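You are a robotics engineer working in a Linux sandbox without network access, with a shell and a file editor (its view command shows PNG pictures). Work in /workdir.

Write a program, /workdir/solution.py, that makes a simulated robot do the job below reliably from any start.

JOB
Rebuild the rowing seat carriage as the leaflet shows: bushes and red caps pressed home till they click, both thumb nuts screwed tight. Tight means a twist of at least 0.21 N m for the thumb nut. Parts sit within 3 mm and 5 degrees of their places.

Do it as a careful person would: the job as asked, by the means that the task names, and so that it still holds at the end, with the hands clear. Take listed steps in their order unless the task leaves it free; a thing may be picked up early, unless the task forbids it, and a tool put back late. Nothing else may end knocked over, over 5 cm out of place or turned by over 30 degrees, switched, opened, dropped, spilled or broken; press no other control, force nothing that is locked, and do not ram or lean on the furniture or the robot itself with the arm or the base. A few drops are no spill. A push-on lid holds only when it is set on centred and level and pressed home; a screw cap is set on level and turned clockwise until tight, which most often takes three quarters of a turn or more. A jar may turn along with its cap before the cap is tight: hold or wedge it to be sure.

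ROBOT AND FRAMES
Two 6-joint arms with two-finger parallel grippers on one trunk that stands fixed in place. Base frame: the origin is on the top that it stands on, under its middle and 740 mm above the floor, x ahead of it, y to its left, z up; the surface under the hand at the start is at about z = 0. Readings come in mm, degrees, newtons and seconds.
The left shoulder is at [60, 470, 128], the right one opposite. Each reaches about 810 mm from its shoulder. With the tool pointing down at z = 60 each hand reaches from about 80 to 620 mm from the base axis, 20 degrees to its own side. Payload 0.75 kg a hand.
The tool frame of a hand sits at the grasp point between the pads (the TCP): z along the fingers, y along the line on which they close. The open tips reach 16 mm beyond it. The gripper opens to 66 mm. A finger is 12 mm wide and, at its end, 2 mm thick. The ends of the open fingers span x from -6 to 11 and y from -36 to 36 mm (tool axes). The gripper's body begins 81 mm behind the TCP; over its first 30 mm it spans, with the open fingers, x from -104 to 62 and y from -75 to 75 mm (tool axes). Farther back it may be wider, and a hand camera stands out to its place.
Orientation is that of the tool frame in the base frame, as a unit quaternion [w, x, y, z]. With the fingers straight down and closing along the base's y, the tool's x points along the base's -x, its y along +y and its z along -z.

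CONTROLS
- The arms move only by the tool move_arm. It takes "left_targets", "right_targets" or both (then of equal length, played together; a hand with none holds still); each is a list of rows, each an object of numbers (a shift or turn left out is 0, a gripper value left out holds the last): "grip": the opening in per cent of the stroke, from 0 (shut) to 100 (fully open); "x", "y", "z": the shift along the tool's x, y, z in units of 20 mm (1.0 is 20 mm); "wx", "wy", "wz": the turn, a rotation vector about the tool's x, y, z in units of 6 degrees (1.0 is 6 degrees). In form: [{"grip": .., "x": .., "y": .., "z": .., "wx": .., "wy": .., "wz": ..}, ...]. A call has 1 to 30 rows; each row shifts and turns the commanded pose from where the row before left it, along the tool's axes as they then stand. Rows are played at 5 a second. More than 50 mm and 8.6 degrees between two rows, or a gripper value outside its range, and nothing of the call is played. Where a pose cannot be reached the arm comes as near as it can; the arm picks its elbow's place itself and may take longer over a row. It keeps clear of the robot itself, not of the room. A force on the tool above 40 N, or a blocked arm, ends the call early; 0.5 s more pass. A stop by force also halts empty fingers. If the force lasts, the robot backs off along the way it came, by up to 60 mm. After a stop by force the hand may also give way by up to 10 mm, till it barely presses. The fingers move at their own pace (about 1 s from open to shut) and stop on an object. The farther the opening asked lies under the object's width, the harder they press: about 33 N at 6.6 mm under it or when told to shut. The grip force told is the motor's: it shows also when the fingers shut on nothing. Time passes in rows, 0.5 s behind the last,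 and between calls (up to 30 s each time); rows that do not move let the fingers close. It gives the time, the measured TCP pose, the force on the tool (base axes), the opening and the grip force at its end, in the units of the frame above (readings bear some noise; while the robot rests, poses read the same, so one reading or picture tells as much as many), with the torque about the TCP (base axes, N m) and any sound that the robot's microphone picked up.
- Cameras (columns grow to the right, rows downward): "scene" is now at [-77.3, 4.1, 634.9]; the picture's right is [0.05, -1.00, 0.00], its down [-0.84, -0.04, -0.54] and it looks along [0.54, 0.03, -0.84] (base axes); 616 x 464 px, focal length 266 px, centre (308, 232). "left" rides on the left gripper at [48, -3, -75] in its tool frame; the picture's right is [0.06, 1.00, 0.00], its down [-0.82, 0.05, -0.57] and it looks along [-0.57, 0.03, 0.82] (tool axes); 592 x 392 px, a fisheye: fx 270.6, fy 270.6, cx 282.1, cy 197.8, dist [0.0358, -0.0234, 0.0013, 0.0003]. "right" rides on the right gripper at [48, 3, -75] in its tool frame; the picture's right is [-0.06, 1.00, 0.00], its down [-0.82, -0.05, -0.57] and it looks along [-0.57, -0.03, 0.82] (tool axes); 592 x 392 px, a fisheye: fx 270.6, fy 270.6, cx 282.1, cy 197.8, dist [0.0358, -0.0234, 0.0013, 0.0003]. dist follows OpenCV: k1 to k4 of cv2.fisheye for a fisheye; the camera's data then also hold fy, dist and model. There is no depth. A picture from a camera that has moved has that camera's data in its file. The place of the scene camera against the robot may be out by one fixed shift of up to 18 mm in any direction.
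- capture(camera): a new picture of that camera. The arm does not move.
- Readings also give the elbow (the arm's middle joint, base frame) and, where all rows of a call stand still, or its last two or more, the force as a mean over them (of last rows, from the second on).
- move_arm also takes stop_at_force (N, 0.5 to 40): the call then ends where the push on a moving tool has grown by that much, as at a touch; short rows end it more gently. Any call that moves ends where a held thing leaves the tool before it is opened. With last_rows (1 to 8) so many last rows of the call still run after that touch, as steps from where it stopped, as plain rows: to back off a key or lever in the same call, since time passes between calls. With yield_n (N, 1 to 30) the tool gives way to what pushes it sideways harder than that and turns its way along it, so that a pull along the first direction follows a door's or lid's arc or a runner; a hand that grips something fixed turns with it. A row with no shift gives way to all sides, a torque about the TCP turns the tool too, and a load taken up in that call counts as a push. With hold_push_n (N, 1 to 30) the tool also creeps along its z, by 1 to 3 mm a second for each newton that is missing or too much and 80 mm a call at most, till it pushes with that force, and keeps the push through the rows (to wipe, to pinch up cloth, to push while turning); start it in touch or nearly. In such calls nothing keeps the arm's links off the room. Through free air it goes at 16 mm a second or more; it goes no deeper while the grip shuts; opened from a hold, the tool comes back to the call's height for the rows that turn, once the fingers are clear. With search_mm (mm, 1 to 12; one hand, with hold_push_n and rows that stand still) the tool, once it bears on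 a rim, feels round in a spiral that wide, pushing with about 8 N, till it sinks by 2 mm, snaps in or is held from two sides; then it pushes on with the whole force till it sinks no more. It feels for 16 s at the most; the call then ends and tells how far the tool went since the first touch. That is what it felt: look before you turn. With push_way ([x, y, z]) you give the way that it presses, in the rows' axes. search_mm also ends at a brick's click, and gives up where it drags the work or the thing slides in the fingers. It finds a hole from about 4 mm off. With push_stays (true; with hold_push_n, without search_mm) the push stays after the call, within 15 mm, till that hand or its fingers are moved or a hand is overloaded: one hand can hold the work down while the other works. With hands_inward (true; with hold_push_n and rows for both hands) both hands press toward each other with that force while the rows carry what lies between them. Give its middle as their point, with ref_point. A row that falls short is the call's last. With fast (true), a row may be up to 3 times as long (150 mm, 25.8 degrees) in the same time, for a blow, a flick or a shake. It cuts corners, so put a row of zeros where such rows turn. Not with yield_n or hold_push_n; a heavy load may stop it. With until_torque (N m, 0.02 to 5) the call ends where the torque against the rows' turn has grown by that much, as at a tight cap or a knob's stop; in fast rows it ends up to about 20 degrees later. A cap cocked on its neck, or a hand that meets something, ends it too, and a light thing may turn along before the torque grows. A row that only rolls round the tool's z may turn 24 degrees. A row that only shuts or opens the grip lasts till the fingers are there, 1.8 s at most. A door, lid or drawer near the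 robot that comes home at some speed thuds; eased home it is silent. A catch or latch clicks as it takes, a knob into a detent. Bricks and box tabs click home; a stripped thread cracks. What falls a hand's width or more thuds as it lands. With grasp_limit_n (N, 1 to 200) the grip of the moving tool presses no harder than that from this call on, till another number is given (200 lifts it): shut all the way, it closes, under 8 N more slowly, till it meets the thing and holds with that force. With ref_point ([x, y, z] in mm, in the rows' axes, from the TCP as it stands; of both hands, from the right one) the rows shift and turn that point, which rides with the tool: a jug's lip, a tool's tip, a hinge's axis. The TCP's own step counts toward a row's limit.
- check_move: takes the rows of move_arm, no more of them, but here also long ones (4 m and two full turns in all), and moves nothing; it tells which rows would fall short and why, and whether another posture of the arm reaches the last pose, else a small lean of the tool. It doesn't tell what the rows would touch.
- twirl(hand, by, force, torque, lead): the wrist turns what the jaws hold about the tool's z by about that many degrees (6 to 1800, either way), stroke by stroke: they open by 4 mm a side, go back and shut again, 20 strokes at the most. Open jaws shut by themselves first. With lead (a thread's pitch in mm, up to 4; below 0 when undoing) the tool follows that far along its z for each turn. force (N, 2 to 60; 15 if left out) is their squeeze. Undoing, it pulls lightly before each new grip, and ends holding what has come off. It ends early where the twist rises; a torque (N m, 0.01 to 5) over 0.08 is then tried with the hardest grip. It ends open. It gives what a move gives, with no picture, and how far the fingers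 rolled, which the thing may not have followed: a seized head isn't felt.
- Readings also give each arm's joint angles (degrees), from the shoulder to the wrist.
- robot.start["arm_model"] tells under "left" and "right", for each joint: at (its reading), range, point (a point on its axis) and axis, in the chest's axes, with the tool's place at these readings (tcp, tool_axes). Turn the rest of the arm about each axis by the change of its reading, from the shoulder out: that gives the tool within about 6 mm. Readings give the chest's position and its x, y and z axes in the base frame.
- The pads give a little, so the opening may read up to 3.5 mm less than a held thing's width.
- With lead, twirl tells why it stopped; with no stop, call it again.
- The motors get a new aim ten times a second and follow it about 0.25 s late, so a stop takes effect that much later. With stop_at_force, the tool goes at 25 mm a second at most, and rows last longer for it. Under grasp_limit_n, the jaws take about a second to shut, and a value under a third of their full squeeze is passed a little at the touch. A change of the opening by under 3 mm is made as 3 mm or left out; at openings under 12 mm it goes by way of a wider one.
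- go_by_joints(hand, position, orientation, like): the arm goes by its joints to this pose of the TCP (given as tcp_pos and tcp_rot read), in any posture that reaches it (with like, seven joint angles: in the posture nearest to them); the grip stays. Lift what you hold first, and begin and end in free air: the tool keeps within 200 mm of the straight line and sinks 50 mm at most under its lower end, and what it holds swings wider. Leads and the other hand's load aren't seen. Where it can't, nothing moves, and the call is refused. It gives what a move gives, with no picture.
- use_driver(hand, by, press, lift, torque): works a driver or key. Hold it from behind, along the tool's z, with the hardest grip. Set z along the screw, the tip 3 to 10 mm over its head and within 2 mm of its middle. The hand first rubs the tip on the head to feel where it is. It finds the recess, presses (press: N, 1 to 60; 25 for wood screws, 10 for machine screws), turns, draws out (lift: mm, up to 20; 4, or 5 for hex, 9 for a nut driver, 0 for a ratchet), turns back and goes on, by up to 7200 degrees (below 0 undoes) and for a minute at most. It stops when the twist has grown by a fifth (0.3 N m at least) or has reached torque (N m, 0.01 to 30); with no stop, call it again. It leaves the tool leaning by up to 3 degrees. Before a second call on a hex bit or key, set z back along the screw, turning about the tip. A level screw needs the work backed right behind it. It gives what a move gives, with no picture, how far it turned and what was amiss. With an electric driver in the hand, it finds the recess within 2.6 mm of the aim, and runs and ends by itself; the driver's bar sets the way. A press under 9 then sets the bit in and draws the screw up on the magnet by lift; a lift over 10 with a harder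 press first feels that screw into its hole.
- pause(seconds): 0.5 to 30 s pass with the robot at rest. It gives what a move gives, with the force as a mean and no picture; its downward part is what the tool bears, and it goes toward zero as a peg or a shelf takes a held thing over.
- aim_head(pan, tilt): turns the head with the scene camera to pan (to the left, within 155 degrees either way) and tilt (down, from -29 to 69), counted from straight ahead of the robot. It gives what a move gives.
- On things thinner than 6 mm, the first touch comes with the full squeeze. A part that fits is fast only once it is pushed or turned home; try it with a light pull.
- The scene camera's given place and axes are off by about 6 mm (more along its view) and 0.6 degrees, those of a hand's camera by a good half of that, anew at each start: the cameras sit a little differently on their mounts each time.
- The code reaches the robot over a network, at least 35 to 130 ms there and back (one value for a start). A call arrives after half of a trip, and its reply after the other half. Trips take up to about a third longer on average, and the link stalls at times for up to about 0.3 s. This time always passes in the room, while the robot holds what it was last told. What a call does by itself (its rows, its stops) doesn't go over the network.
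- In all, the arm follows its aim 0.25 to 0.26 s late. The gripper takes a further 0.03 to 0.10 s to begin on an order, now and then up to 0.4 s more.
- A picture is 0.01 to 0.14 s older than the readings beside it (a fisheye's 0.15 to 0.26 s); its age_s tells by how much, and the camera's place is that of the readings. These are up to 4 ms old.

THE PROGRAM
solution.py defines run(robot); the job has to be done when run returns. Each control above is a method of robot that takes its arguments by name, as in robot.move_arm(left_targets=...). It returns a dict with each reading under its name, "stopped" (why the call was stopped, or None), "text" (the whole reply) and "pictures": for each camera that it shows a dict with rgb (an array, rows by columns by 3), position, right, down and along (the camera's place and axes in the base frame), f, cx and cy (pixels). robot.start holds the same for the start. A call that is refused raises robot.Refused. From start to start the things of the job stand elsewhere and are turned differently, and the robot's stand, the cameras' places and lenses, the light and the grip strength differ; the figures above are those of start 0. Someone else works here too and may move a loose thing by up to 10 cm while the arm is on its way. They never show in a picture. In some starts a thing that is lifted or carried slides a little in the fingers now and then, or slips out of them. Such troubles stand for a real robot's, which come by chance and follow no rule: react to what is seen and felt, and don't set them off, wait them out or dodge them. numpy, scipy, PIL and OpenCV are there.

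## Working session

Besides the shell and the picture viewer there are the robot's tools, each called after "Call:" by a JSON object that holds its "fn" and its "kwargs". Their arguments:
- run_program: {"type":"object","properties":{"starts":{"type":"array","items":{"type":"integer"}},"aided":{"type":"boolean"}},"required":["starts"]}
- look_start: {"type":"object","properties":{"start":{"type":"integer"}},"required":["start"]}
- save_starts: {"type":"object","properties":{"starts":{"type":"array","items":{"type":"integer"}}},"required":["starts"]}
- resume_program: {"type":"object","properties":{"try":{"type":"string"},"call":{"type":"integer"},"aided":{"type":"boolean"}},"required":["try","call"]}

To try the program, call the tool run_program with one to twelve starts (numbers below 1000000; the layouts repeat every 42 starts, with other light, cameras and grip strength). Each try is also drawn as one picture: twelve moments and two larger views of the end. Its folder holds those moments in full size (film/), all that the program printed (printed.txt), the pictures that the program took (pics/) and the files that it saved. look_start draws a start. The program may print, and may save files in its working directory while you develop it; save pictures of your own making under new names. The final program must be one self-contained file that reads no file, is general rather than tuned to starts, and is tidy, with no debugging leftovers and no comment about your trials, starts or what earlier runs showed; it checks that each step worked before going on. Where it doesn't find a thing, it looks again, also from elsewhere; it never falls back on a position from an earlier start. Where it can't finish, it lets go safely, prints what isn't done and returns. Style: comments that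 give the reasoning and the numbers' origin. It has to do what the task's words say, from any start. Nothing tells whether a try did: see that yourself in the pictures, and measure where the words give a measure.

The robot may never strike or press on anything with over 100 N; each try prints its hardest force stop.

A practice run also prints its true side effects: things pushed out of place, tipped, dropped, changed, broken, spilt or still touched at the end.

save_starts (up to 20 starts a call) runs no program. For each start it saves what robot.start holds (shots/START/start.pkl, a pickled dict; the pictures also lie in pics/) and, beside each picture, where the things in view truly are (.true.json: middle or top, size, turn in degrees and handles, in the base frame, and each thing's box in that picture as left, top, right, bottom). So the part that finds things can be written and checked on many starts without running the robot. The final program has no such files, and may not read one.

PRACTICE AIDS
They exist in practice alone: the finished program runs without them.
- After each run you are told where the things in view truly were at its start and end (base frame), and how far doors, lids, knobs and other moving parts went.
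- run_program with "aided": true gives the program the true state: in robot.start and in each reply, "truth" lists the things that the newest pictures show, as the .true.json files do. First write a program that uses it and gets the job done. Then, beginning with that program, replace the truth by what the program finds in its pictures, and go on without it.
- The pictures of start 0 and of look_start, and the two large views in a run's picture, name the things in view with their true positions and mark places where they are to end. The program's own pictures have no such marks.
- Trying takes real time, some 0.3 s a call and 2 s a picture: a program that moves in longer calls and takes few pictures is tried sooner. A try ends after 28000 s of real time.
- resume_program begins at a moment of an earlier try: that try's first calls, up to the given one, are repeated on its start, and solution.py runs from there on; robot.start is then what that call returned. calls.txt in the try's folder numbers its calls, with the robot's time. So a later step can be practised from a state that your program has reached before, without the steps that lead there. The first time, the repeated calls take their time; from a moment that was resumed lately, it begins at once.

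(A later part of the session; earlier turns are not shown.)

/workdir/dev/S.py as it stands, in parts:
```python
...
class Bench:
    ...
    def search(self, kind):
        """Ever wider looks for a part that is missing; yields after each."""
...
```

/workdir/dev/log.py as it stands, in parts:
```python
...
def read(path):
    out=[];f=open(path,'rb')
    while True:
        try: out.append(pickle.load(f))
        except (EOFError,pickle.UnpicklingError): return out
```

```bash
cd /workdir && cat src/60_hand.py
```

```text
# ------------------------------------------------------------------ handling

class Hand(Arm):
    """An arm that keeps clear of the room while it looks, takes and puts down."""

    MARGIN = 18.0       # kept from everything on the way; fast moves stray by about 10 mm
    TOUCH = 8.0         # the force that tells a touch from the joints' friction
    TILTS = -40, 48     # with the fingertips on the table, a greater tilt brings a camera down on it

    def __init__(self, robot, hand, room):
        super().__init__(robot, hand, room.belief)
        self.room = room
        self.origin = None      # the tool pose at which the held part was taken,
        self.as_taken = None    # and the part's pose in the tool's axes just then
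        # High over its own side of the table, out of the way of the scene camera and the other arm.
        self.home = self.chain.angles(pose(self.chain.shoulder * [1, 1, 0] + [170, 0, 330], leaning(0)))

    @property
    def carried(self):
        """The held part, in the base's axes."""
        return Part(self.load.kind, self.tool() @ self.load.place)

    def shape(self, opening):
        points = gripper_points(round(opening))
        return points if self.load is None else np.vstack([points, carry(self.load.place, self.load.kind.hull)])

    def gap(self, angles, points, floor=0.0):
        """How near these tool points, or the forearm's underside, come to anything."""
        elbow, wrist, _ = self.chain.links(angles)
        points = np.vstack([carry(self.tool(angles), points), np.linspace(wrist, elbow, 10) - 35 * Z])
        return min(self.room.clearance(points).min(), points[:, 2].min() - floor)

    def nearest(self, tool, like=0.0):
        """The joint readings for a true pose, or for the nearest one within reach, without a full turn from 'like'."""
        read = tool @ invert(self.tool(self.chain.angles(tool))) @ self.chain.pose(self.chain.angles(tool))
        angles = self.solve(shifted(tool, self.chain.drawn_in(read)))
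        return np.clip(like + wrap(angles - like), self.chain.low, self.chain.high)

    def route(self, goal, points):
        """Stations on the way to these joint readings: up, across as low as is safe, and down."""
        far = max(length(self.tool(goal)[:3, 3] - self.tool()[:3, 3]) / 22, abs(goal - self.angles).max() / 9)
        times = np.linspace(0, 1, int(far) + 3)
        direct = self.angles + times[:, None] * (goal - self.angles)
        # On a long way the empty hand passes over the tallest part, since any of them may have been moved.
        floor = SEAT_ROLLER.height if self.load is None and len(times) > 6 else 0

        def station(index, lift, pull):
            tool, t = self.tool(direct[index]), times[index]
            inward = unit((self.chain.shoulder - tool[:3, 3]) * [1, 1, 0])
            return self.nearest(shifted(tool, lift * Z + pull * min(4 * t, 4 - 4 * t, 1) * inward), direct[index])

        for pull in (0, 70, 140, 210):
            lifts = [next((lift for lift in range(0, 300, 15)
                           if self.gap(station(index, lift, pull), points, floor) >= self.MARGIN), None)
                     for index in range(1, len(times) - 1)]
            if None not in lifts:
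                break
        else:
            raise Trouble("no free way for the arm")
        # Each height is reached a station early and left a station late, and the way never dips in between.
        lifts = np.array([0, 0, *lifts, 0, 0])
        lifts = np.maximum.reduce([lifts[:-2], lifts[1:-1], lifts[2:]])
        lifts = np.minimum(np.maximum.accumulate(lifts), np.maximum.accumulate(lifts[::-1])[::-1])
        way = [(0, lifts[0] / 2), *enumerate(lifts), (-1, lifts[-1] / 2)]
        return [station(index, lift, pull) for index, lift in way] + [goal]

    def travel(self, goal, opening=None):
        """Go to these joint readings through free air."""
        opening = opening if self.load is None else None
        if abs(goal - self.angles).max() < 1 and abs((opening or self.width) - self.width) < 3:
            return
        points = self.shape(max(opening or 0, self.width))
        if not self.sure and self.gap(self.angles, points) > 8:
            self.jump(self.angles)
        if not self.swing(self.route(goal, points), opening=opening):
            raise Trouble(self.reading["stopped"])

    def rest(self):
        self.travel(self.home)

    def settle(self, goal, tolerance=0.6):
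        """Go straight to a near pose, then set right by the wrist what the large joints have missed."""
        if not self.sure:
            self.jump(self.angles)
        aim, leans = goal, (1.0, 0.0)
        for _ in range(6):
            if not self.slide(aim, 8, leans):
                raise Trouble(self.reading["stopped"])
            miss = carry(goal, self.focus) - carry(self.tool(), self.focus)
            say("   settle", miss, step_to(goal, self.tool())[3:])  #DEV
            high_enough = abs(miss[2]) < 3.5
            if high_enough and length(miss[:2]) < tolerance:
                return
            aim, leans = shifted(goal, -miss[2] * high_enough * Z), (self.LEAN, self.LEAN)
            tolerance += 0.2
        if length(miss) > 8:
            raise Trouble("the arm does not get where it should")

    def lowered(self, angles, depth):
        """These joint readings, after the shoulder alone has brought the tool down by so much."""
        return angles + np.eye(6)[1] * np.degrees(depth / (500 * self.chain.levers(angles)[0]))

    def raised(self, tool, height):
        """The pose from which the shoulder alone brings the tool down to this one."""
        return self.tool(self.lowered(self.solve(tool), -height))

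    def reach(self, goal, enough, force=TOUCH):
        """Go straight toward a pose until something is touched. Gives the way left to go along the tool.

        The joints' friction can feign a touch or hold the arm short, so it goes on for as long
        as it gets any farther and more than 'enough' is left.
        """
        left = np.inf
        for _ in range(6):
            self.slide(goal, pace=5, stop_at_force=force)
            miss = carry(goal, self.focus) - carry(self.tool(), self.focus)
            left, before = miss @ goal[:3, 2], left
            say("   reach", miss, step_to(goal, self.tool())[3:], self.reading[self.hand + "_force"], (self.reading["stopped"] or "")[:5], *[l for l in self.reading["text"].splitlines() if "heard" in l])  #DEV
            self.check_load()
            if self.clicked or left < enough or left > before - 1:
                break
        return left

    def withdraw(self, distance, way=None):
        """Back off along the fingers or, with a load, straight up."""
        tool = self.tool()
        if way is None:
            way = -tool[:3, 2] if self.load is None else Z
        if not self.slide(self.tool(self.nearest(shifted(tool, distance * way), self.angles))):
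            raise Trouble(self.reading["stopped"])

    def get_clear(self):
        """Back off until there is room all round. Where the robot bars the usual way, go by the roomiest one."""
        for _ in range(4):
            points = self.shape(self.width)
            if self.gap(self.angles, points) < self.MARGIN:
                try:
                    self.withdraw(30)
                except Trouble:
                    self.withdraw(30, max(unit(spokes(8) + Z), key=lambda way: self.room.clearance(
                        carry(shifted(self.tool(), 15 * way), points)).min()))

    def awkwardness(self, tool, points, skip=None, back=(0, 15, 40)):
        """A cost for working at this pose, from the joints' limits and the room left round the gripper."""
        line = [shifted(tool, -distance * tool[:3, 2]) for distance in back]
        angles = [self.solve(line[0], 1), self.solve(line[-1], 1)]
        slack = min(map(self.chain.slack, angles))
        barred = any(length(step_to(tool, other) * [0.4, 0.4, 0.2, 1, 1, 1]) < 28 for other in self.barred)
        if slack < 1 or barred or abs(angles[0][5] - angles[1][5]) > 90:
            return np.inf
        gap = self.room.clearance(np.array([carry(place, points) for place in line]), skip).min()
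        roll = abs(angles[0][5]) / 300 + abs(angles[0][5] - self.angles[5]) / 500
        return 2 * ramp(slack, 14, 0) ** 2 + roll + (max(12 - gap, 0) / 5) ** 2 + 8 * ramp(gap, 5.5, 1)

    # -------------------------------------------------------------- looking

    def look(self):
        """A picture in which the held part, too, is marked as hiding the room."""
        view = self.picture()
        if self.load is not None:
            self.see_load(view)
            view.cover(view.pixels(carry(invert(self.mount()) @ self.load.place, self.load.kind.hull)))
        return view

    def look_from(self, tool, opening=STROKE):
        """Take a picture from this tool pose or, to be safe, from farther back along the fingers or higher up."""
        points, best = self.shape(opening), (np.inf, None)
        for shift in [*np.outer(range(0, 250, 15), -tool[:3, 2]), *np.outer(range(15, 400, 15), Z)]:
            if length(shift) < best[0]:
                angles = self.nearest(shifted(tool, shift))
                gap = self.gap(angles, points)
                # Beside something tall no height gives the full margin, and a third of it has to do.
                cost = length(shift) + 8 * max(self.MARGIN - gap, 0)
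                best = (cost, angles) if gap > self.MARGIN / 3 and cost < best[0] else best
        if best[1] is not None:
            self.travel(best[1], opening)
        return self.look()

    def look_down(self, point, height, aside=0.0):
        """A picture of a point's surroundings from above. The camera sees best a little ahead of the fingers."""
        axes = leaning(heading(point - self.chain.shoulder) + aside)
        return self.look_from(pose(point + axes @ [0.2 * height, 0, -height], axes))

    def fit_load(self, view):
        """The held part's pose in the fingers, and the share of its edges that fit.

        It can slide along the fingers and turn about their closing line.
        """
        load, pivot = self.load, pose([PAD_X, 0, TIP - 5])
        # The plate's weight also twists it in the pads, and a knob turns until two of its ribs lie on each.
        spread = np.array([1.5, 0.3, 1.5, 3 if load.kind is PLATE else 0.5, 1.3, 6 if load.kind.flutes else 0.4])
        held = invert(pivot) @ self.as_taken
        squared = Part(load.kind, nudge(pivot, step_to(load.place @ invert(held), pivot) * (spread > 1)) @ held)
        place, share = fit_part(view, self.mount(), squared, spread, pivot[:3, 3])
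        # A larger slide is believed only if it fits clearly better and leaves the part between the fingertips.
        for scale, reaches in (([2, 1, 2, 1.5, 4, 1], (7, 5, 3, 2)), ([3.5, 1, 3.5, 3, 12, 1], (20, 12, 5, 3, 2))):
            if share < 0.78:
                wider = fit_part(view, self.mount(), squared, spread * scale, pivot[:3, 3], reaches)
                if wider[1] > share + 0.12 and load.kind.distance(carry(invert(wider[0]), [PAD_X, 0, TIP - 2])) < 2:
                    place, share = wider
        return place, share

    def see_load(self, view):
        """Learn how the part sits in the fingers and, if it may have fallen before, which way up it is."""
        self.check_load()
        load = self.load
        place, share = self.fit_load(view)
        if load.kind in self.room.upset and share > 0.45 and wrong_end(view, self.mount(), load.kind, place):
            say("   wrong end in the fingers", share)  #DEV
            load.place = self.as_taken = Part(load.kind, self.as_taken).turned(180 * Y)
            place, share = self.fit_load(view)
        say("   load", load.kind.name, share, place[:3, 3], place[:3, 2] * 57.3, self.width)  #DEV
        if share > 0.45:
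            load.place, load.close = place, True
        elif load.kind is PLATE and not load.close:
            raise Trouble("the side plate is not seen in the fingers")

    def see_frame(self, view):
        """Refine the belief from the outline of the frame. True if it was seen."""
        belief, lid = self.belief, self.room.lid
        view = view.without(self.room.silhouettes(view, self.room.on_frame()))
        strength = any_change if lid else to_wood

        def edges_of(place):
            return covered_edges(place, lid.place) if lid else DECK_EDGES

        def place_of(state):
            return invert(self.camera(state)) @ belief.frame(state)

        start = search_edges(view, edges_of(place_of(belief.mean)), place_of, belief.mean, belief.cov, greyness(view))
        fit = max((fit_edges(view, edges_of, place_of, belief.mean, belief.cov, (4, 2.5, 1.5), strength, state)
                   for state in (start, belief.mean)), key=lambda fit: fit.share)
        before = invert(belief.frame()) @ self.tool()  #DEV
        keep("frame", view, eye=view.pose, result=invert(place_of(fit.state)), share=fit.share)  #DEV
        if fit.share > 0.52:
            belief.mean, belief.cov = fit.state, fit.cov
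        say("   frame", self.hand, fit.share, fit.count, step_to(invert(belief.frame()) @ self.tool(), before))  #DEV
        return fit.share > 0.52

    def get_bearings(self):
        """Look at the frame from several postures, which shows the errors of the joints."""
        seen = 0
        for yaw, tilt in ((0, 0), (-45, 10), (45, 25)):
            middle = carry(self.belief.frame(), DECK * Z)
            for more in range(0, 45, 5):
                axes = leaning(heading(middle - self.chain.shoulder) + yaw, tilt + more)
                tool = pose(middle - (150 + more) * axes[:, 2], axes)
                if self.chain.slack(self.solve(tool)) > 3:
                    break
            self.belief.loosen("frame", [0.2, 0.2, 0.1])
            seen += self.see_frame(self.look_from(tool))
        if seen < 2:
            raise Trouble(f"the {self.hand} hand's camera does not find the frame")

    # -------------------------------------------------------------- taking and putting down

    @staticmethod
    def grasp(part, yaw, tilt):
        """The tool pose that takes a round part across its axis, or the side plate by the middle of its flange."""
        kind = part.kind
        if kind is PLATE:
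            axes = leaning(yaw, tilt)
            flange = [kind.half[0] - kind.thickness / 2, 0, kind.thickness + 7.5]
            return part.place @ pose(flange - axes @ [PAD_X, 0, TIP - 5], axes)
        hold = kind.holds[0 if part.lies or part.axis[2] > 0 else -1]
        depth = min((kind.height - hold) / 2, 5)
        # A part that lies is taken by its middle, unless one end is the wider.
        off_middle = (hold + depth - kind.height / 2) * (part.axis * (kind.side < 90) if part.lies else Z)
        if kind.flutes and not part.lies:
            yaw -= (yaw - heading(part.place[:3, 0]) + 22.5) % 45 - 22.5
        axes = leaning(yaw, tilt)
        # A nut is taken on the wrist's axis, about which it will be turned.
        tool = pose(part.middle + off_middle - axes @ [0 if kind.flutes else PAD_X, 0, TIP - depth], axes)
        lowest = carry(tool, finger_corners(0, 1)[:4])[:, 2].min()
        return shifted(tool, max(part.middle[2] - kind.rise(part.axis) + 1.5 - lowest, 0) * Z)

    @staticmethod
    def above(part, tool, gap):
        """The tool drawn back along the fingers until their tips are this far above the part's top."""
        top = carry(part.place, part.kind.hull)[:, 2].max()
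        return shifted(tool, (top + gap - carry(tool, TIP * Z)[2]) / tool[2, 2] * tool[:3, 2])

    @staticmethod
    def skew(kind, axis):
        """The tool's tilt at which a part stands upright that has this axis in the tool's axes."""
        tilt = heading([-axis[2], -axis[0]])
        return wrap(2 * tilt) / 2 if kind.reversible else tilt

    def grasp_cost(self, part, yaw, tilt):
        """A part taken askew has to be stood up and taken again; one taken upside down, to be laid down before that."""
        if part.kind is PLATE:
            return abs(tilt) / 8
        skew = self.skew(part.kind, part.axis @ leaning(yaw, tilt))
        # A part that falls up to 7 degrees short of upright rights itself when it is let go.
        beyond = max(self.TILTS[0] - skew, skew - self.TILTS[1]) - 7
        if beyond < 0:
            return 3 * (abs(skew) > 6) + abs(skew) / 20 + (part.lies and tilt > 24)
        return 16 + tilt / 50 if beyond < 90 else np.inf

    def best_grasp(self, part, limit=np.inf, failed=()):
        """Cost, yaw and tilt of the least awkward grasp, if it costs less than the limit.

        A grasp costs more for each of the failed tool poses that it is turned like, or only tilted like.
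        """
        if part.kind is PLATE:
            yaws = [90, -90]
        elif part.lies:
            yaws = heading(part.axis) + np.array([0, 180])
        else:
            yaws = heading(part.middle - self.chain.shoulder) + np.arange(-165, 166, 15)
        points, best = gripper_points(round(part.kind.opening)), (limit, None, None)
        for cost, *grasp in sorted((self.grasp_cost(part, yaw, tilt), yaw, tilt)
                                   for yaw in yaws for tilt in (0, 12, -12, 24, -24, 36, *self.TILTS)):
            if cost >= best[0]:
                break
            tool = self.grasp(part, *grasp)
            cost += self.awkwardness(tool, points, part)
            for other in failed:
                cost += 6 * (length(step_to(tool, other)[3:]) < 20) + 2 * (length(tool[:3, 2] - other[:3, 2]) < 0.15)
            if cost < best[0]:
                best = cost, *grasp
        return best

    def grip(self, opening):
        self.play([{"grip": float(np.clip(100 * opening / STROKE, 0, 100))}])

    def holds(self, kind):
        """Whether the fingers are as far apart as this kind of part keeps them; the pads give by up to 3.5 mm."""
        return self.width > max(kind.widths[0] - 5, 1.5) and "left the tool" not in (self.reading["stopped"] or "")

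    def check_load(self):
        if self.load is not None and not self.holds(self.load.kind):
            raise Trouble(f"the {self.load.kind.name} has slipped from the fingers")

    def take(self, part, tool):
        """Close the fingers on a part from a pose close above it."""
        self.settle(self.above(part, tool, 7), 1.5)
        self.clicked = False
        short = self.reach(tool, 3)
        if short < -3:
            self.settle(tool, 1.5)
        # Fingers that have come down on something beside the part may still be low enough to take it.
        above_tips = carry(part.place, part.kind.hull)[:, 2].max() - carry(self.tool(), TIP * Z)[2]
        if short > (9 if above_tips > 7 and part.kind is not PLATE else 4):
            raise Trouble(f"the fingers met something above the {part.kind.name}")
        self.grip(0)
        say("   grip", self.width, self.reading[self.hand + "_grip_force"], self.reading[self.hand + "_force"])  #DEV
        if not self.holds(part.kind) or self.width > part.kind.widths[1] + 2:
            self.grip(part.kind.opening)
            raise Trouble(f"the fingers missed the {part.kind.name}")
        # Closing centres the part between the pads and squares it to them.
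        miss = step_to(invert(self.tool()) @ tool, pose()) * [1, 0, 1, 0, 1, 0]
        self.origin, self.as_taken = tool, nudge(pose(), miss) @ invert(tool) @ part.place
        self.load = Part(part.kind, self.as_taken)

    def let_go(self):
        """Open the fingers and draw them back over the part's top."""
        part, self.load = self.carried, None
        self.grip(self.width + 11)
        self.withdraw(length(self.above(part, self.tool(), 22)[:3, 3] - self.tool()[:3, 3]))

    def setting_down(self, foot, yaw):
        """The tool pose, with this heading, in which the held part stands on a point or, if it cannot, lies there."""
        load = self.load
        tilt = self.skew(load.kind, load.axis)
        if not self.TILTS[0] - 15 < tilt < self.TILTS[1] + 15:
            tilt -= 90 * np.sign(tilt)
        axes = leaning(yaw, np.clip(tilt, *self.TILTS))
        return pose(foot + load.kind.rise(axes @ load.axis) * Z - axes @ load.middle, axes)

    def as_left(self, tool):
        """The held part as it will rest when it is let go at this tool pose."""
        part = Part(self.load.kind, tool @ self.load.place)
        part.ends_known = part.lies     # the ends of one that stands are easily told again
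        axes = turn(Z * heading(part.axis)) @ turn(Y * part.kind.side * part.lies)
        middle = part.middle * [1, 1, 0] + part.kind.rise(axes[:, 2]) * Z
        part.place = pose(middle - axes[:, 2] * part.kind.height / 2, axes)
        return part

    def put_down(self, foot, yaw):
        self.travel(self.solve(self.setting_down(foot + 25 * Z, yaw)))
        self.look()
        if self.reach(self.setting_down(foot - 8 * Z, yaw), 10, force=5) > 16:
            raise Trouble(f"something is in the way of the {self.load.kind.name}")
        self.room.loose.append(self.as_left(self.tool()))
        self.let_go()

    def put_back(self):
        self.travel(self.nearest(shifted(self.origin, 50 * Z)))
        self.reach(shifted(self.origin, -5 * Z), 7, force=5)
        self.let_go()
```

```bash
cd /workdir/dev; cat > t95.py <<'E'
from replay import *
import sys
def things(T):
    if isinstance(T,dict): return [t for v in T.values() for t in things(v)] if 'name' not in T else [T]
    if isinstance(T,list): return [t for v in T for t in things(v)]
    return []
run,name,lo,hi=sys.argv[1],sys.argv[2],int(sys.argv[3]),int(sys.argv[4])
L=read(f'/workdir/runs/{run}/log.pkl')
for i in range(lo,min(hi+1,len(L))):
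    n,k,r=L[i]
    ts={(tuple(t['centre']),t['tilt'],tuple(t['foot_top_z'])) for t in things(r.get('truth',[])) if name in t['name'] and t['centre'][2]>60}
    print(i,n,k.get('stop_at_force',''),r.get('time_s'),r.get('right_tcp_pos'),r.get('right_force'),r.get('right_width'),sorted(ts),[l for l in r['text'].splitlines() if 'heard' in l])
E
python3 t95.py 027_start62 "push cap" 528 571; python3 t95.py 027_start56 "push cap" 692 698;  python3 t95.py 027_start56 "push cap" 712 739; python3 - <<'E'
from replay import *
L=read('/workdir/runs/027_start62/log.pkl')
print(L[532][2]['text']); print(L[532][2]['truth'][:2] if isinstance(L[532][2]['truth'],list) else L[532][2]['truth'])
E
```

```text
528 move_arm  875.0 [285.7, -49.4, 126.9] [1.6, 3.8, 0.1] 17.0 [((281.0, -44.0, 119.0), 1, (111.0, 127.0))] []
529 move_arm  876.2 [285.6, -49.3, 127.1] [3.0, 4.3, -0.2] 17.0 [((281.0, -44.0, 119.0), 1, (111.0, 127.0))] []
530 move_arm 6 878.1 [284.0, -48.7, 114.0] [-0.5, -1.6, 0.0] 17.0 [((280.0, -44.0, 106.0), 0, (98.0, 114.0))] []
531 move_arm 38.0 880.4 [284.8, -48.3, 111.0] [-4.6, -8.0, 26.1] 17.0 [((280.0, -44.0, 104.0), 0, (96.0, 112.0))] []
532 move_arm  881.4 [287.1, -45.0, 108.2] [-0.7, -1.9, 22.2] 29.2 [((280.0, -44.0, 104.0), 0, (96.0, 113.0))] ['heard: snap']
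533 move_arm  882.9 [286.4, -44.9, 147.4] [0.5, 0.3, -0.7] 29.0 [((280.0, -44.0, 105.0), 0, (97.0, 113.0))] []
534 capture  None None None None [((280.0, -44.0, 105.0), 0, (97.0, 113.0))] []
535 move_arm  884.6 [285.2, -47.2, 152.8] [-1.7, -4.3, -0.9] 6.0 [((280.0, -44.0, 105.0), 0, (97.0, 113.0))] []
536 move_arm  886.2 [285.0, -50.0, 138.0] [1.5, 3.5, -0.5] 6.0 [((280.0, -44.0, 105.0), 0, (97.0, 113.0))] []
537 move_arm  887.4 [285.1, -49.7, 138.0] [1.5, 3.5, 0.3] 6.0 [((280.0, -44.0, 105.0), 0, (97.0, 113.0))] []
538 move_arm 38.0 890.4 [286.6, -49.7, 125.6] [-3.7, -8.6, 31.7] 7.8 [((280.0, -44.0, 104.0), 1, (96.0, 113.0))] []
539 move_arm 38.0 892.7 [286.2, -49.9, 125.6] [0.8, -1.1, 4.7] 6.5 [((280.0, -43.0, 105.0), 0, (96.0, 113.0))] []
540 move_arm  894.1 [285.2, -49.7, 153.3] [-0.1, 0.1, -2.3] 8.0 [((280.0, -43.0, 105.0), 0, (97.0, 113.0))] []
541 move_arm  895.6 [285.6, -50.2, 155.3] [-0.2, -0.5, -1.4] 66.0 [((280.0, -43.0, 105.0), 0, (97.0, 113.0))] []
542 capture  None None None None [((280.0, -43.0, 105.0), 0, (97.0, 113.0))] []
543 go_by_joints  896.5 [285.7, -50.7, 155.5] [-1.4, -0.8, -1.3] 66.0 [((280.0, -43.0, 105.0), 0, (97.0, 113.0))] []
544 move_arm  897.9 [284.9, -48.8, 152.4] [-1.3, -2.7, -1.3] 5.5 [((280.0, -43.0, 105.0), 0, (97.0, 113.0))] []
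545 move_arm  899.5 [284.9, -51.9, 136.8] [2.1, 4.6, 1.1] 5.5 [((280.0, -43.0, 105.0), 0, (97.0, 113.0))] []
546 move_arm  900.6 [285.4, -49.7, 136.2] [2.3, 4.4, 0.7] 5.5 [((280.0, -43.0, 105.0), 0, (97.0, 113.0))] []
547 move_arm 38.0 903.6 [286.2, -48.9, 125.6] [-4.9, -8.9, 28.7] 7.0 [((280.0, -43.0, 104.0), 0, (96.0, 113.0))] []
548 move_arm 38.0 906.0 [285.8, -49.0, 125.6] [-0.1, 1.2, 4.6] 6.0 [((280.0, -43.0, 105.0), 0, (96.0, 113.0))] []
549 move_arm  907.4 [285.8, -50.1, 152.0] [-0.1, 0.7, -1.9] 5.5 [((280.0, -43.0, 105.0), 0, (97.0, 113.0))] []
550 move_arm  909.0 [285.9, -50.4, 154.9] [0.3, -0.1, -0.6] 66.0 [((280.0, -43.0, 105.0), 0, (97.0, 113.0))] []
551 capture  None None None None [((280.0, -43.0, 105.0), 0, (97.0, 113.0))] []
552 go_by_joints  909.9 [286.0, -50.7, 155.1] [-0.6, -0.7, 0.3] 66.0 [((280.0, -43.0, 105.0), 0, (97.0, 113.0))] []
553 move_arm  912.1 [187.2, -118.7, 96.5] [1.6, 3.6, 0.5] 66.0 [((280.0, -43.0, 105.0), 0, (97.0, 113.0))] []
554 capture  None None None None [((280.0, -43.0, 105.0), 0, (97.0, 113.0))] []
555 move_arm  918.6 [184.8, -117.7, 50.7] [0.0, 0.2, 0.4] 30.0 [((280.0, -43.0, 105.0), 0, (97.0, 113.0))] []
556 capture  None None None None [((280.0, -43.0, 105.0), 0, (97.0, 113.0))] []
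557 move_arm  920.1 [182.4, -118.8, 35.3] [0.4, 0.8, 1.6] 30.0 [((280.0, -43.0, 105.0), 0, (97.0, 113.0))] []
558 move_arm 8.0 921.9 [183.7, -120.1, 16.3] [-0.1, 0.5, 1.1] 30.0 [((280.0, -43.0, 105.0), 0, (97.0, 113.0))] []
559 move_arm  922.9 [183.6, -120.0, 15.9] [1.6, 0.8, 4.7] 17.2 [((280.0, -43.0, 105.0), 0, (97.0, 113.0))] []
560 move_arm  924.2 [184.4, -119.0, 42.8] [0.0, -0.2, -2.2] 17.2 [((280.0, -43.0, 105.0), 0, (97.0, 113.0))] []
561 capture  None None None None [((280.0, -43.0, 105.0), 0, (97.0, 113.0))] []
562 move_arm  928.2 [282.8, -121.0, 141.6] [1.2, 0.0, 1.5] 17.2 [((280.0, -120.0, 133.0), 2, (125.0, 142.0)), ((280.0, -43.0, 105.0), 0, (97.0, 113.0))] []
563 capture  None None None None [((280.0, -120.0, 133.0), 2, (125.0, 141.0)), ((280.0, -43.0, 105.0), 0, (97.0, 113.0))] []
564 move_arm  929.8 [284.3, -120.2, 127.7] [-0.3, 0.9, 1.3] 17.2 [((280.0, -43.0, 105.0), 0, (97.0, 113.0)), ((281.0, -119.0, 119.0), 1, (111.0, 127.0))] []
565 move_arm  931.0 [283.4, -119.3, 126.8] [0.1, 0.4, 1.0] 17.2 [((280.0, -118.0, 119.0), 1, (110.0, 127.0)), ((280.0, -43.0, 105.0), 0, (97.0, 113.0))] []
566 move_arm 6 932.5 [283.2, -117.1, 113.2] [-0.2, 1.7, 1.7] 17.2 [((280.0, -116.0, 105.0), 1, (97.0, 113.0)), ((280.0, -43.0, 105.0), 0, (97.0, 113.0))] []
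567 move_arm 38.0 934.8 [283.9, -116.6, 108.7] [-7.0, -6.4, 32.8] 17.0 [((280.0, -116.0, 103.0), 0, (95.0, 111.0)), ((280.0, -43.0, 105.0), 0, (96.0, 113.0))] ['heard: snap']
568 move_arm  935.7 [279.4, -113.5, 109.1] [-6.9, -5.3, 32.2] 28.5 [((280.0, -116.0, 103.0), 0, (95.0, 111.0)), ((280.0, -43.0, 105.0), 0, (97.0, 113.0))] []
569 move_arm  937.3 [285.0, -113.5, 148.2] [-0.2, 0.5, -1.5] 29.0 [((280.0, -116.0, 103.0), 0, (95.0, 111.0)), ((280.0, -43.0, 105.0), 0, (97.0, 113.0))] []
570 capture  None None None None [((280.0, -116.0, 103.0), 0, (95.0, 111.0)), ((280.0, -43.0, 105.0), 0, (97.0, 113.0))] []
571 move_arm  941.1 [226.6, -467.2, 329.7] [1.3, 0.5, 1.8] 29.0 [((280.0, -116.0, 103.0), 0, (95.0, 111.0)), ((280.0, -43.0, 105.0), 0, (97.0, 113.0))] []
692 move_arm  1173.7 [282.2, -41.4, 130.4] [1.9, 3.0, 0.9] 17.2 [((281.0, -42.0, 119.0), 2, (110.0, 127.0))] []
693 move_arm 6 1175.7 [282.1, -40.6, 123.5] [0.6, 0.2, 0.9] 17.2 [((281.0, -42.0, 112.0), 1, (103.0, 120.0))] []
694 move_arm 6 1177.0 [282.3, -40.7, 123.3] [-2.5, -4.4, 1.8] 17.2 [((281.0, -42.0, 111.0), 1, (103.0, 120.0))] []
695 move_arm  1181.9 [281.9, -41.6, 116.2] [0.8, 1.2, 3.7] 17.2 [((281.0, -43.0, 104.0), 1, (96.0, 113.0))] []
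696 move_arm 38.0 1184.3 [281.3, -41.5, 113.5] [-5.7, -10.8, 31.5] 16.8 [((280.0, -43.0, 103.0), 0, (95.0, 111.0))] ['heard: snap']
697 move_arm  1186.5 [281.4, -41.0, 113.9] [1.0, 1.7, 1.0] 28.7 [((280.0, -44.0, 103.0), 0, (95.0, 111.0))] []
698 move_arm  1188.1 [283.0, -43.0, 145.9] [0.4, -0.6, -1.8] 28.7 [((280.0, -44.0, 103.0), 0, (95.0, 111.0))] []
712 capture  None None None None [((280.0, -115.0, 135.0), 1, (126.0, 143.0)), ((280.0, -44.0, 103.0), 0, (95.0, 111.0))] []
713 move_arm  1205.5 [280.1, -111.8, 131.7] [1.4, 0.7, 1.1] 17.2 [((280.0, -44.0, 103.0), 0, (95.0, 111.0)), ((281.0, -116.0, 120.0), 1, (112.0, 129.0))] []
714 move_arm 6 1207.1 [279.3, -110.6, 117.9] [0.2, 1.3, 0.9] 17.2 [((280.0, -116.0, 107.0), 1, (99.0, 115.0)), ((280.0, -44.0, 103.0), 0, (95.0, 111.0))] []
715 move_arm 38.0 1209.3 [279.5, -109.2, 112.5] [-6.7, -9.1, 35.9] 16.8 [((280.0, -115.0, 104.0), 1, (96.0, 112.0)), ((280.0, -43.0, 103.0), 0, (95.0, 111.0))] []
716 move_arm  1211.1 [279.8, -109.8, 113.2] [-0.6, -1.1, 0.9] 29.0 [((280.0, -115.0, 105.0), 0, (97.0, 113.0)), ((280.0, -43.0, 103.0), 0, (95.0, 111.0))] []
717 move_arm  1212.6 [281.6, -110.5, 149.3] [-0.3, 0.2, -2.1] 29.0 [((280.0, -115.0, 105.0), 0, (97.0, 113.0)), ((280.0, -43.0, 103.0), 0, (95.0, 111.0))] []
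718 capture  None None None None [((280.0, -115.0, 105.0), 0, (97.0, 113.0)), ((280.0, -43.0, 103.0), 0, (95.0, 111.0))] []
719 move_arm  1214.1 [281.2, -110.1, 155.4] [0.3, -0.6, -2.5] 5.6 [((280.0, -115.0, 105.0), 0, (97.0, 113.0)), ((280.0, -43.0, 103.0), 0, (95.0, 111.0))] []
720 move_arm  1215.5 [282.6, -111.1, 141.3] [1.9, 3.5, -0.3] 5.6 [((280.0, -115.0, 105.0), 0, (97.0, 113.0)), ((280.0, -43.0, 103.0), 0, (95.0, 111.0))] []
721 move_arm  1216.6 [281.6, -109.8, 141.6] [1.3, 2.9, 1.6] 5.6 [((280.0, -115.0, 105.0), 0, (97.0, 113.0)), ((280.0, -43.0, 103.0), 0, (95.0, 111.0))] []
722 move_arm 38.0 1219.6 [282.5, -110.5, 130.7] [-0.1, -1.4, 0.6] 5.6 [((280.0, -43.0, 103.0), 0, (95.0, 111.0)), ((281.0, -115.0, 105.0), 1, (96.0, 113.0))] []
723 move_arm 38.0 1222.2 [286.2, -104.5, 129.6] [-3.9, -6.4, 29.7] 5.6 [((280.0, -43.0, 103.0), 0, (95.0, 111.0)), ((281.0, -115.0, 104.0), 7, (94.0, 113.0))] []
724 move_arm 38.0 1224.6 [286.1, -104.7, 129.6] [-4.6, -7.4, 36.5] 5.6 [((280.0, -43.0, 103.0), 0, (95.0, 111.0)), ((281.0, -115.0, 104.0), 6, (94.0, 113.0))] []
725 move_arm  1226.1 [285.7, -107.0, 161.8] [-0.1, -0.3, -1.2] 5.6 [((280.0, -115.0, 105.0), 0, (97.0, 113.0)), ((281.0, -43.0, 103.0), 0, (95.0, 111.0))] []
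726 move_arm  1227.5 [286.0, -107.2, 164.4] [-0.5, -0.4, -1.1] 66.0 [((280.0, -115.0, 105.0), 0, (97.0, 113.0)), ((281.0, -43.0, 103.0), 0, (95.0, 111.0))] []
727 capture  None None None None [((280.0, -115.0, 105.0), 0, (97.0, 113.0)), ((281.0, -43.0, 103.0), 0, (95.0, 111.0))] []
728 go_by_joints  1228.4 [286.3, -106.5, 164.8] [1.9, 2.4, 0.7] 66.0 [((280.0, -115.0, 105.0), 0, (97.0, 113.0)), ((281.0, -43.0, 103.0), 0, (95.0, 111.0))] []
729 move_arm  1229.9 [282.7, -110.6, 158.1] [-0.6, -2.7, -1.3] 5.6 [((280.0, -115.0, 105.0), 0, (97.0, 113.0)), ((281.0, -43.0, 103.0), 0, (95.0, 111.0))] []
730 move_arm  1231.5 [280.2, -109.7, 140.9] [1.0, 0.5, 1.9] 5.6 [((280.0, -115.0, 105.0), 0, (97.0, 113.0)), ((281.0, -43.0, 103.0), 0, (95.0, 111.0))] []
731 move_arm  1232.6 [282.0, -110.3, 140.1] [0.3, -0.2, 0.3] 5.6 [((280.0, -115.0, 105.0), 0, (97.0, 113.0)), ((281.0, -43.0, 103.0), 0, (95.0, 111.0))] []
732 move_arm 38.0 1235.3 [282.8, -110.2, 130.6] [-0.3, -0.8, 1.7] 5.3 [((280.0, -115.0, 105.0), 1, (96.0, 113.0)), ((281.0, -43.0, 103.0), 0, (95.0, 111.0))] []
733 move_arm 38.0 1237.8 [286.0, -104.8, 129.7] [-4.3, -7.3, 30.2] 5.6 [((281.0, -115.0, 104.0), 7, (94.0, 113.0)), ((281.0, -43.0, 103.0), 0, (95.0, 111.0))] []
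734 move_arm 38.0 1240.2 [285.9, -104.9, 129.6] [-5.4, -7.8, 33.4] 5.6 [((281.0, -115.0, 104.0), 7, (94.0, 113.0)), ((281.0, -43.0, 103.0), 0, (95.0, 111.0))] []
735 move_arm  1241.7 [285.4, -104.6, 163.9] [0.7, -0.4, -1.5] 5.6 [((280.0, -116.0, 105.0), 0, (97.0, 113.0)), ((281.0, -43.0, 103.0), 0, (95.0, 111.0))] []
736 move_arm  1243.1 [286.2, -105.4, 165.0] [0.2, -0.2, -0.8] 65.7 [((280.0, -116.0, 105.0), 0, (97.0, 113.0)), ((281.0, -43.0, 103.0), 0, (95.0, 111.0))] []
737 capture  None None None None [((280.0, -116.0, 105.0), 0, (97.0, 113.0)), ((281.0, -43.0, 103.0), 0, (95.0, 111.0))] []
738 go_by_joints  1244.0 [286.6, -104.9, 165.3] [2.1, 2.9, 1.0] 65.7 [((280.0, -116.0, 105.0), 0, (97.0, 113.0)), ((281.0, -43.0, 103.0), 0, (95.0, 111.0))] []
739 move_arm  1247.6 [231.2, -470.4, 330.0] [1.1, 0.6, 1.6] 65.7 [((280.0, -116.0, 105.0), 0, (97.0, 113.0)), ((281.0, -43.0, 103.0), 0, (95.0, 111.0))] []
time_s: 881.4
left_tcp_pos: [227.9, 472.4, 330.4]
left_tcp_rot: [0.0, -0.001, 1.0, 0.0]
left_force: [-0.4, -0.1, -0.8]
left_mean force: [0.38, -0.08, -0.07]
left_torque: [0.02, 0.01, -0.03]
left_width: 26.0
left_grip_force: 0.1
left_joint angles: [-0.8, -32.1, 0.0, 99.3, 0.0, 112.8, -0.7]
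left_elbow: [-49.2, 468.0, 414.0]
right_tcp_pos: [287.1, -45.0, 108.2]
right_tcp_rot: [0.001, 0.286, 0.958, 0.001]
right_force: [-0.7, -1.9, 22.2]
right_mean force: [-1.58, -3.12, 24.09]
right_torque: [-0.26, 0.23, -0.01]
right_width: 29.2
right_grip_force: 0.9
right_joint angles: [61.9, 26.7, 0.0, 75.1, 0.0, 78.1, 95.1]
right_elbow: [148.0, -304.1, 368.9]
right joints allow a turn about the tool's z of: [80.0, -270.0]
chest position: [-0.0, 0.1, 128.0]
chest axes: [[1.0, 0.0, 0.0002], [0.0, 1.0, 0.0], [-0.0002, 0.0, 1.0]]
head pan, tilt: [0.0, 60.1]
heard: snap
[{'name': 'side plate', 'centre': [316.0, -80.0, 102.0], 'size': [190.0, 118.0, 22.0], 'yaw': -90.0, 'tilt': 0, 'foot_top_z': [91.0, 113.0]}, {'name': 'seat roller', 'centre': [330.0, -10.0, 61.0], 'size': [46.0, 46.0, 50.0], 'yaw': -75.0, 'tilt': 0, 'foot_top_z': [36.0, 86.0]}]
```

```bash
cd /workdir/dev; ls ../runs | sed 's/_start.*//' | uniq -c | tail -12; cat > t96.py <<'E'
from replay import *
import sys,glob,re
def things(T):
    if isinstance(T,dict): return [t for v in T.values() for t in things(v)] if 'name' not in T else [T]
    if isinstance(T,list): return [t for v in T for t in things(v)]
    return []
name=sys.argv[1]
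for d in sorted(sum((glob.glob(f'/workdir/runs/{n}_start*') for n in sys.argv[2:]),[])):
    try: L=read(d+'/log.pkl'); notes=open(d+'/notes.txt').read()
    except Exception as e: continue
    steps=[(int(m[1]),m[2]) for m in re.finditer(r'\[(\d+) p\d+ t\d+\] STEP \d+ (.*)',notes)]
    out=[]
    for i,(n,k,r) in enumerate(L):
        cur=[s for s in steps if s[0]<=i]
        if not cur or name not in cur[-1][1]: continue
        snap='snap' in r.get('text','')
        if k.get('stop_at_force',0)>30 or snap:
            tcp=r['right_tcp_pos']
            ts=[t for t in things(r.get('truth',[])) if name in t['name'] and t['centre'][2]>60 and np.hypot(*(np.array(t['centre'][:2])-tcp[:2]))<25]
            f=r['right_force']; st=r['stopped'] or ''
            m=re.search(r'limit at (\d+)',st)
            fs=('L'+m[1]) if m else 'S' if st else f'{f[2]:.0f}'
            out.append(f"{'|' if out and cur[-1]!=last else ''}{fs}{'*' if snap else ''}{'' if k.get('stop_at_force',0)>30 else '('+str(k.get('stop_at_force',k.get('hold_push_n','-')))+')'} w{r['right_width']:.0f} z{ts[0]['centre'][2]:.0f}t{ts[0]['tilt']}" if ts else fs+'*'*snap)
            last=cur[-1]
    print(d[-11:],'  '.join(out))
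E
python3 t96.py "push cap" 023 024 025 026 027; python3 t96.py "bush" 025 026 027
```

```text
     10 016
      4 017
      4 018
      1 019
     10 020
      1 021
      1 022
     12 023
     12 024
     12 025
     12 026
     12 027
023_start20 25 w17 z112t3  30 w16 z112t10  25* w17 z103t1
023_start21 23 w17 z107t48  27* w17 z104t90
023_start22 
023_start23 32* w17 z103t0
023_start24 
023_start25 
023_start26 
023_start27 
023_start28 22 w17 z104t0  29* w7 z103t3  |34* w17 z104t1
023_start29 29 w17 z112t1  26 w18 z112t3  26* w17 z103t0  |33* w17 z103t0
023_start30 23 w17 z104t140  24  30 w8 z103t172  L43 w7 z103t172  |33 w15 z112t163  37 w14 z115t161  32* w17 z103t0
023_start31 
024_start25 28* w17 z103t0  |30* w17 z103t0
024_start27 27* w17 z103t0  |30* w17 z103t0
024_start32 22 w17 z107t50  26* w17 z103t0  |35 w17 z104t0  31* w7 z103t3
024_start33 25 w17 z107t50  28 w16 z104t90  29 w17 z107t46  29* w17 z103t0
024_start34 33* w17 z103t0  |37* w17 z103t1
024_start35 28* w17 z104t0  |34* w17 z103t1
024_start36 S* w17 z103t0  |L43* w17 z103t0
024_start37 25* w17 z103t0  |33* w17 z103t0
024_start38 
024_start39 23 w17 z107t52  23* w17 z103t1  |29* w17 z103t1
024_start40 31* w17 z103t1  |33* w17 z103t0
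024_start41 
025_start27 26* w17 z103t0  |32* w17 z103t0
025_start33 34* w17 z103t0  |L44* w17 z103t0
025_start38 35* w17 z103t0  |S* w17 z103t0
025_start41 
025_start42 
025_start43 S* w17 z103t1  |L42* w17 z103t1
025_start44 30* w17 z103t0  |36* w17 z103t1
025_start45 
025_start46 33 w17 z104t0  30* w7 z103t2  |S* w17 z103t1
025_start47 
025_start48 32* w17 z103t0  |36* w17 z103t1
025_start49 
026_start38 26* w17 z103t0  |L42* w17 z103t0
026_start41 27* w17 z103t0  |33* w17 z103t0
026_start42 22* w17 z103t0  |31* w17 z103t1
026_start45 23* w17 z103t1
026_start47 22* w17 z103t0  |35* w17 z103t0
026_start49 31* w17 z103t0  |34* w17 z103t1
026_start50 23* w17 z103t0  |31* w17 z103t1
026_start51 29 w17 z104t1  31* w7 z103t2  |33* w17 z103t1
026_start52 34* w17 z103t0  |S* w17 z103t0
026_start53 25* w17 z103t1
026_start54 29* w17 z103t0  |26 w17 z104t1  S* w6 z103t0
026_start55 29* w17 z103t0  |35* w17 z103t0
027_start45 24* w17 z103t2  |36* w17 z103t0
027_start48 
027_start53 31* w17 z103t0  |L42* w17 z103t1
027_start56 32* w17 z103t0  |36 w17 z104t1  S w6 z105t1  30 w6 z104t7  36 w6 z104t6  S w5 z105t1  30 w6 z104t7  33 w6 z104t7
027_start57 31* w17 z103t0  |27* w17 z103t1
027_start58 35* w17 z103t0  |L42* w17 z103t1
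027_start59 25* w17 z103t0  |22* w17 z103t0
027_start60 30* w17 z103t0  |35* w17 z103t0
027_start61 22 w17 z104t0  25 w17 z104t0  27* w7 z103t3  |32* w17 z103t1
027_start62 26 w17 z104t0  22*(-) w29 z104t0  32 w8 z104t1  L42 w6 z105t0  29 w7 z104t0  L40 w6 z105t0  |33* w17 z103t0
027_start63 28* w17 z103t0  |35* w17 z103t0
027_start64 27* w17 z103t1  |34* w17 z103t1
025_start27 25 w17 z83t0  36* w18 z82t0  |36* w17 z82t0
025_start33 30* w18 z82t0  |S* w17 z82t1
025_start38 29* w17 z82t1  |L42* w17 z82t0
025_start41 24* w18 z82t1  |S* w16 z82t0
025_start42 27* w18 z82t1  |L44* w16 z82t1
025_start43 S* w17 z82t0  |L45* w17 z82t1
025_start44 28 w17 z83t0  34 w17 z83t0  30 w17 z83t0  35* w18 z82t0  |S* w17 z82t0
025_start45 28 w17 z83t1  31* w17 z82t1  |L42* w17 z82t0
025_start46 27* w17 z82t1  |L44* w17 z82t0
025_start47 
025_start48 28* w18 z82t1  |L43* w17 z82t0
025_start49 
026_start38 26* w17 z82t1  |L43* w17 z82t0
026_start41 27* w18 z82t1  |S* w17 z82t0
026_start42 21 w16 z83t1  29* w17 z82t1  |36* w17 z82t0
026_start45 26 w17 z83t0  35* w17 z82t0  |S* w18 z82t1
026_start47 27* w17 z82t0  |L44* w17 z82t0
026_start49 24* w16 z82t1  |S* w17 z82t0
026_start50 20 w17 z83t0  32* w17 z82t0  |35* w17 z82t0
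026_start51 28 w17 z83t1  31* w18 z82t1  |L41* w17 z82t0
026_start52 30* w17 z82t0  |L43* w17 z82t0
026_start53 28* w17 z82t0  |L44* w17 z82t0
026_start54 25* w17 z82t1  |S* w17 z82t0
026_start55 26 w17 z83t0  34* w17 z82t0  |S* w17 z82t0
027_start45 26 w17 z83t1  30 w17 z83t1  25 w17 z83t1  30 w17 z83t1  25 w17 z83t1  33* w17 z82t1  |35* w18 z82t1
027_start48 27* w17 z82t1  |S* w17 z82t0
027_start53 29* w18 z82t1  |L44* w17 z82t0
027_start56 22 w16 z83t0  31* w16 z82t0  |36* w18 z82t0
027_start57 27* w17 z82t1  |L43* w17 z82t0
027_start58 33* w17 z82t1  |L49* w17 z82t0
027_start59 26* w18 z82t1  |S* w17 z82t0
027_start60 27* w18 z82t1  |L42* w17 z82t0
027_start61 26* w17 z82t1  |L41* w17 z82t0
027_start62 24 w17 z83t1  32* w17 z82t0  |S* w17 z82t0
027_start63 24 w17 z83t0  31* w17 z82t0  |33* w18 z82t0
027_start64 25 w17 z83t0  33* w17 z82t0  |35* w18 z82t0
```

```bash
cd /workdir; cat src/40_things.py
```

```text
# ------------------------------------------------------------------ shapes
# Each has a hull of points, and tells the signed distance of points given in its own axes.

class Box:
    def __init__(self, low, high):
        self.low, self.high = np.array(low, float), np.array(high, float)
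        self.hull = np.array(list(product(*zip(self.low, self.high))))

    def distance(self, points):
        beyond = np.maximum(self.low - points, points - self.high)
        return length(np.maximum(beyond, 0)) + np.minimum(beyond.max(-1), 0)


class Post:
    def __init__(self, radius, height):
        self.radius, self.height = radius, height
        self.hull = np.vstack([radius * spokes(10) + z * Z for z in (0, height)])

    def distance(self, points):
        half = self.height / 2
        beyond = np.stack([length(points[..., :2]) - self.radius, abs(points[..., 2] - half) - half], -1)
        return length(np.maximum(beyond, 0)) + np.minimum(beyond.max(-1), 0)


# ------------------------------------------------------------------ the frame
# Sizes were measured in close pictures. The frame's axes: origin on the table under
# its middle, x toward the side of the thick axles, y along its length.

DECK = 28.0                                     # top of the frame's plate
DECK_HALF = np.array([59.6, 95.6])              # where grey meets the tray's wood
TRAY_HALF = np.array([73.0, 109.0])
# A part whose underside is below "smooth" is 13 mm past its pin's last shoulder, and can no longer cock on it.
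Pin = namedtuple("Pin", "x y radius top smooth")
AXLES = [Pin(13.5, side * 70.0, 6.0, 101.5, 74.0) for side in (1, -1)]
THIN_PINS = [Pin(-36.5, side * 36.0, 4.0, 104.5, 86.0) for side in (1, -1)]
ALL_PINS = Pin(0.0, 0.0, 0.0, 104.5, 98.0)      # the side plate goes over all four at once


def rectangle(half, height):
    corners = np.array([[1, 1], [-1, 1], [-1, -1], [1, -1], [1, 1]]) * half
    return joined([straight([*a, height], [*b, height], [*unit(a + b), 0]) for a, b in zip(corners, corners[1:])])


DECK_EDGES = rectangle(DECK_HALF, DECK)

# The part of the table that the arms can reach, as a grid of 4 mm cells.
CELL = 4.0
CORNER = np.array([-120.0, -640.0])
GROUND = np.stack(np.meshgrid(*map(np.arange, CORNER, [760, 640], [CELL] * 2), [0.0], indexing="ij"), -1)[:, :, 0]
FROM_SHOULDER = np.hypot(GROUND[..., 0] - 60, abs(GROUND[..., 1]) - 470)
UNDER_ARMS = (FROM_SHOULDER < 112) | ((GROUND[..., 0] < 30) & (abs(GROUND[..., 1]) > 390))    # their feet and clamps
IN_REACH = (FROM_SHOULDER < 730) & (abs(GROUND[..., 1]) < 560) & ~UNDER_ARMS


def cells_of(points):
    cells = np.clip(((points[..., :2] - CORNER) / CELL).round().astype(int), 0, np.array(GROUND.shape[:2]) - 1)
    return cells[..., 0], cells[..., 1]


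def greyness(view):
    return ramp(-view.tones[..., :2].sum(-1), 0.12, 0.3)


def brownness(view):
    return ramp(view.tones[..., 0], 0.04, 0.14) * ramp(view.tones[..., 1], -0.1, 0)


def best_rectangle(layers, yaws):
    """Place and yaw of the best match of (map, half size, rim only, weight) layers on the grid."""
    offsets = np.stack(np.mgrid[-35:36, -35:36], -1) * CELL
    best = -np.inf, None, None
    for yaw in yaws:
        local, score = abs(offsets @ turn(Z * yaw)[:2, :2]), 0
        for image, half, rim, weight in layers:
            inside = (half - local).min(-1)
            kernel = ((inside > 0) & (inside < (rim or np.inf))).astype(np.float32)
            score = score + weight * cv2.filter2D(image, -1, kernel / kernel.sum(), borderType=cv2.BORDER_CONSTANT)
        cell = np.unravel_index(score.argmax(), score.shape)
        if score[cell] > best[0]:
            best = score[cell], GROUND[cell][:2], yaw
    return best


def spot_frame(view):
    """Rough place and yaw of the frame: a grey plate in a brown rim. None if there is none."""
    pixels = view.project(GROUND + Z * DECK)
    grey, brown = sample(greyness(view), pixels), sample(brownness(view), pixels)
    score, place, yaw = best_rectangle([(grey, DECK_HALF, 0, 1), (brown - grey, TRAY_HALF, 13, 1)], range(-90, 90, 6))
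    return np.r_[place, yaw] if score > 1.0 else None
```

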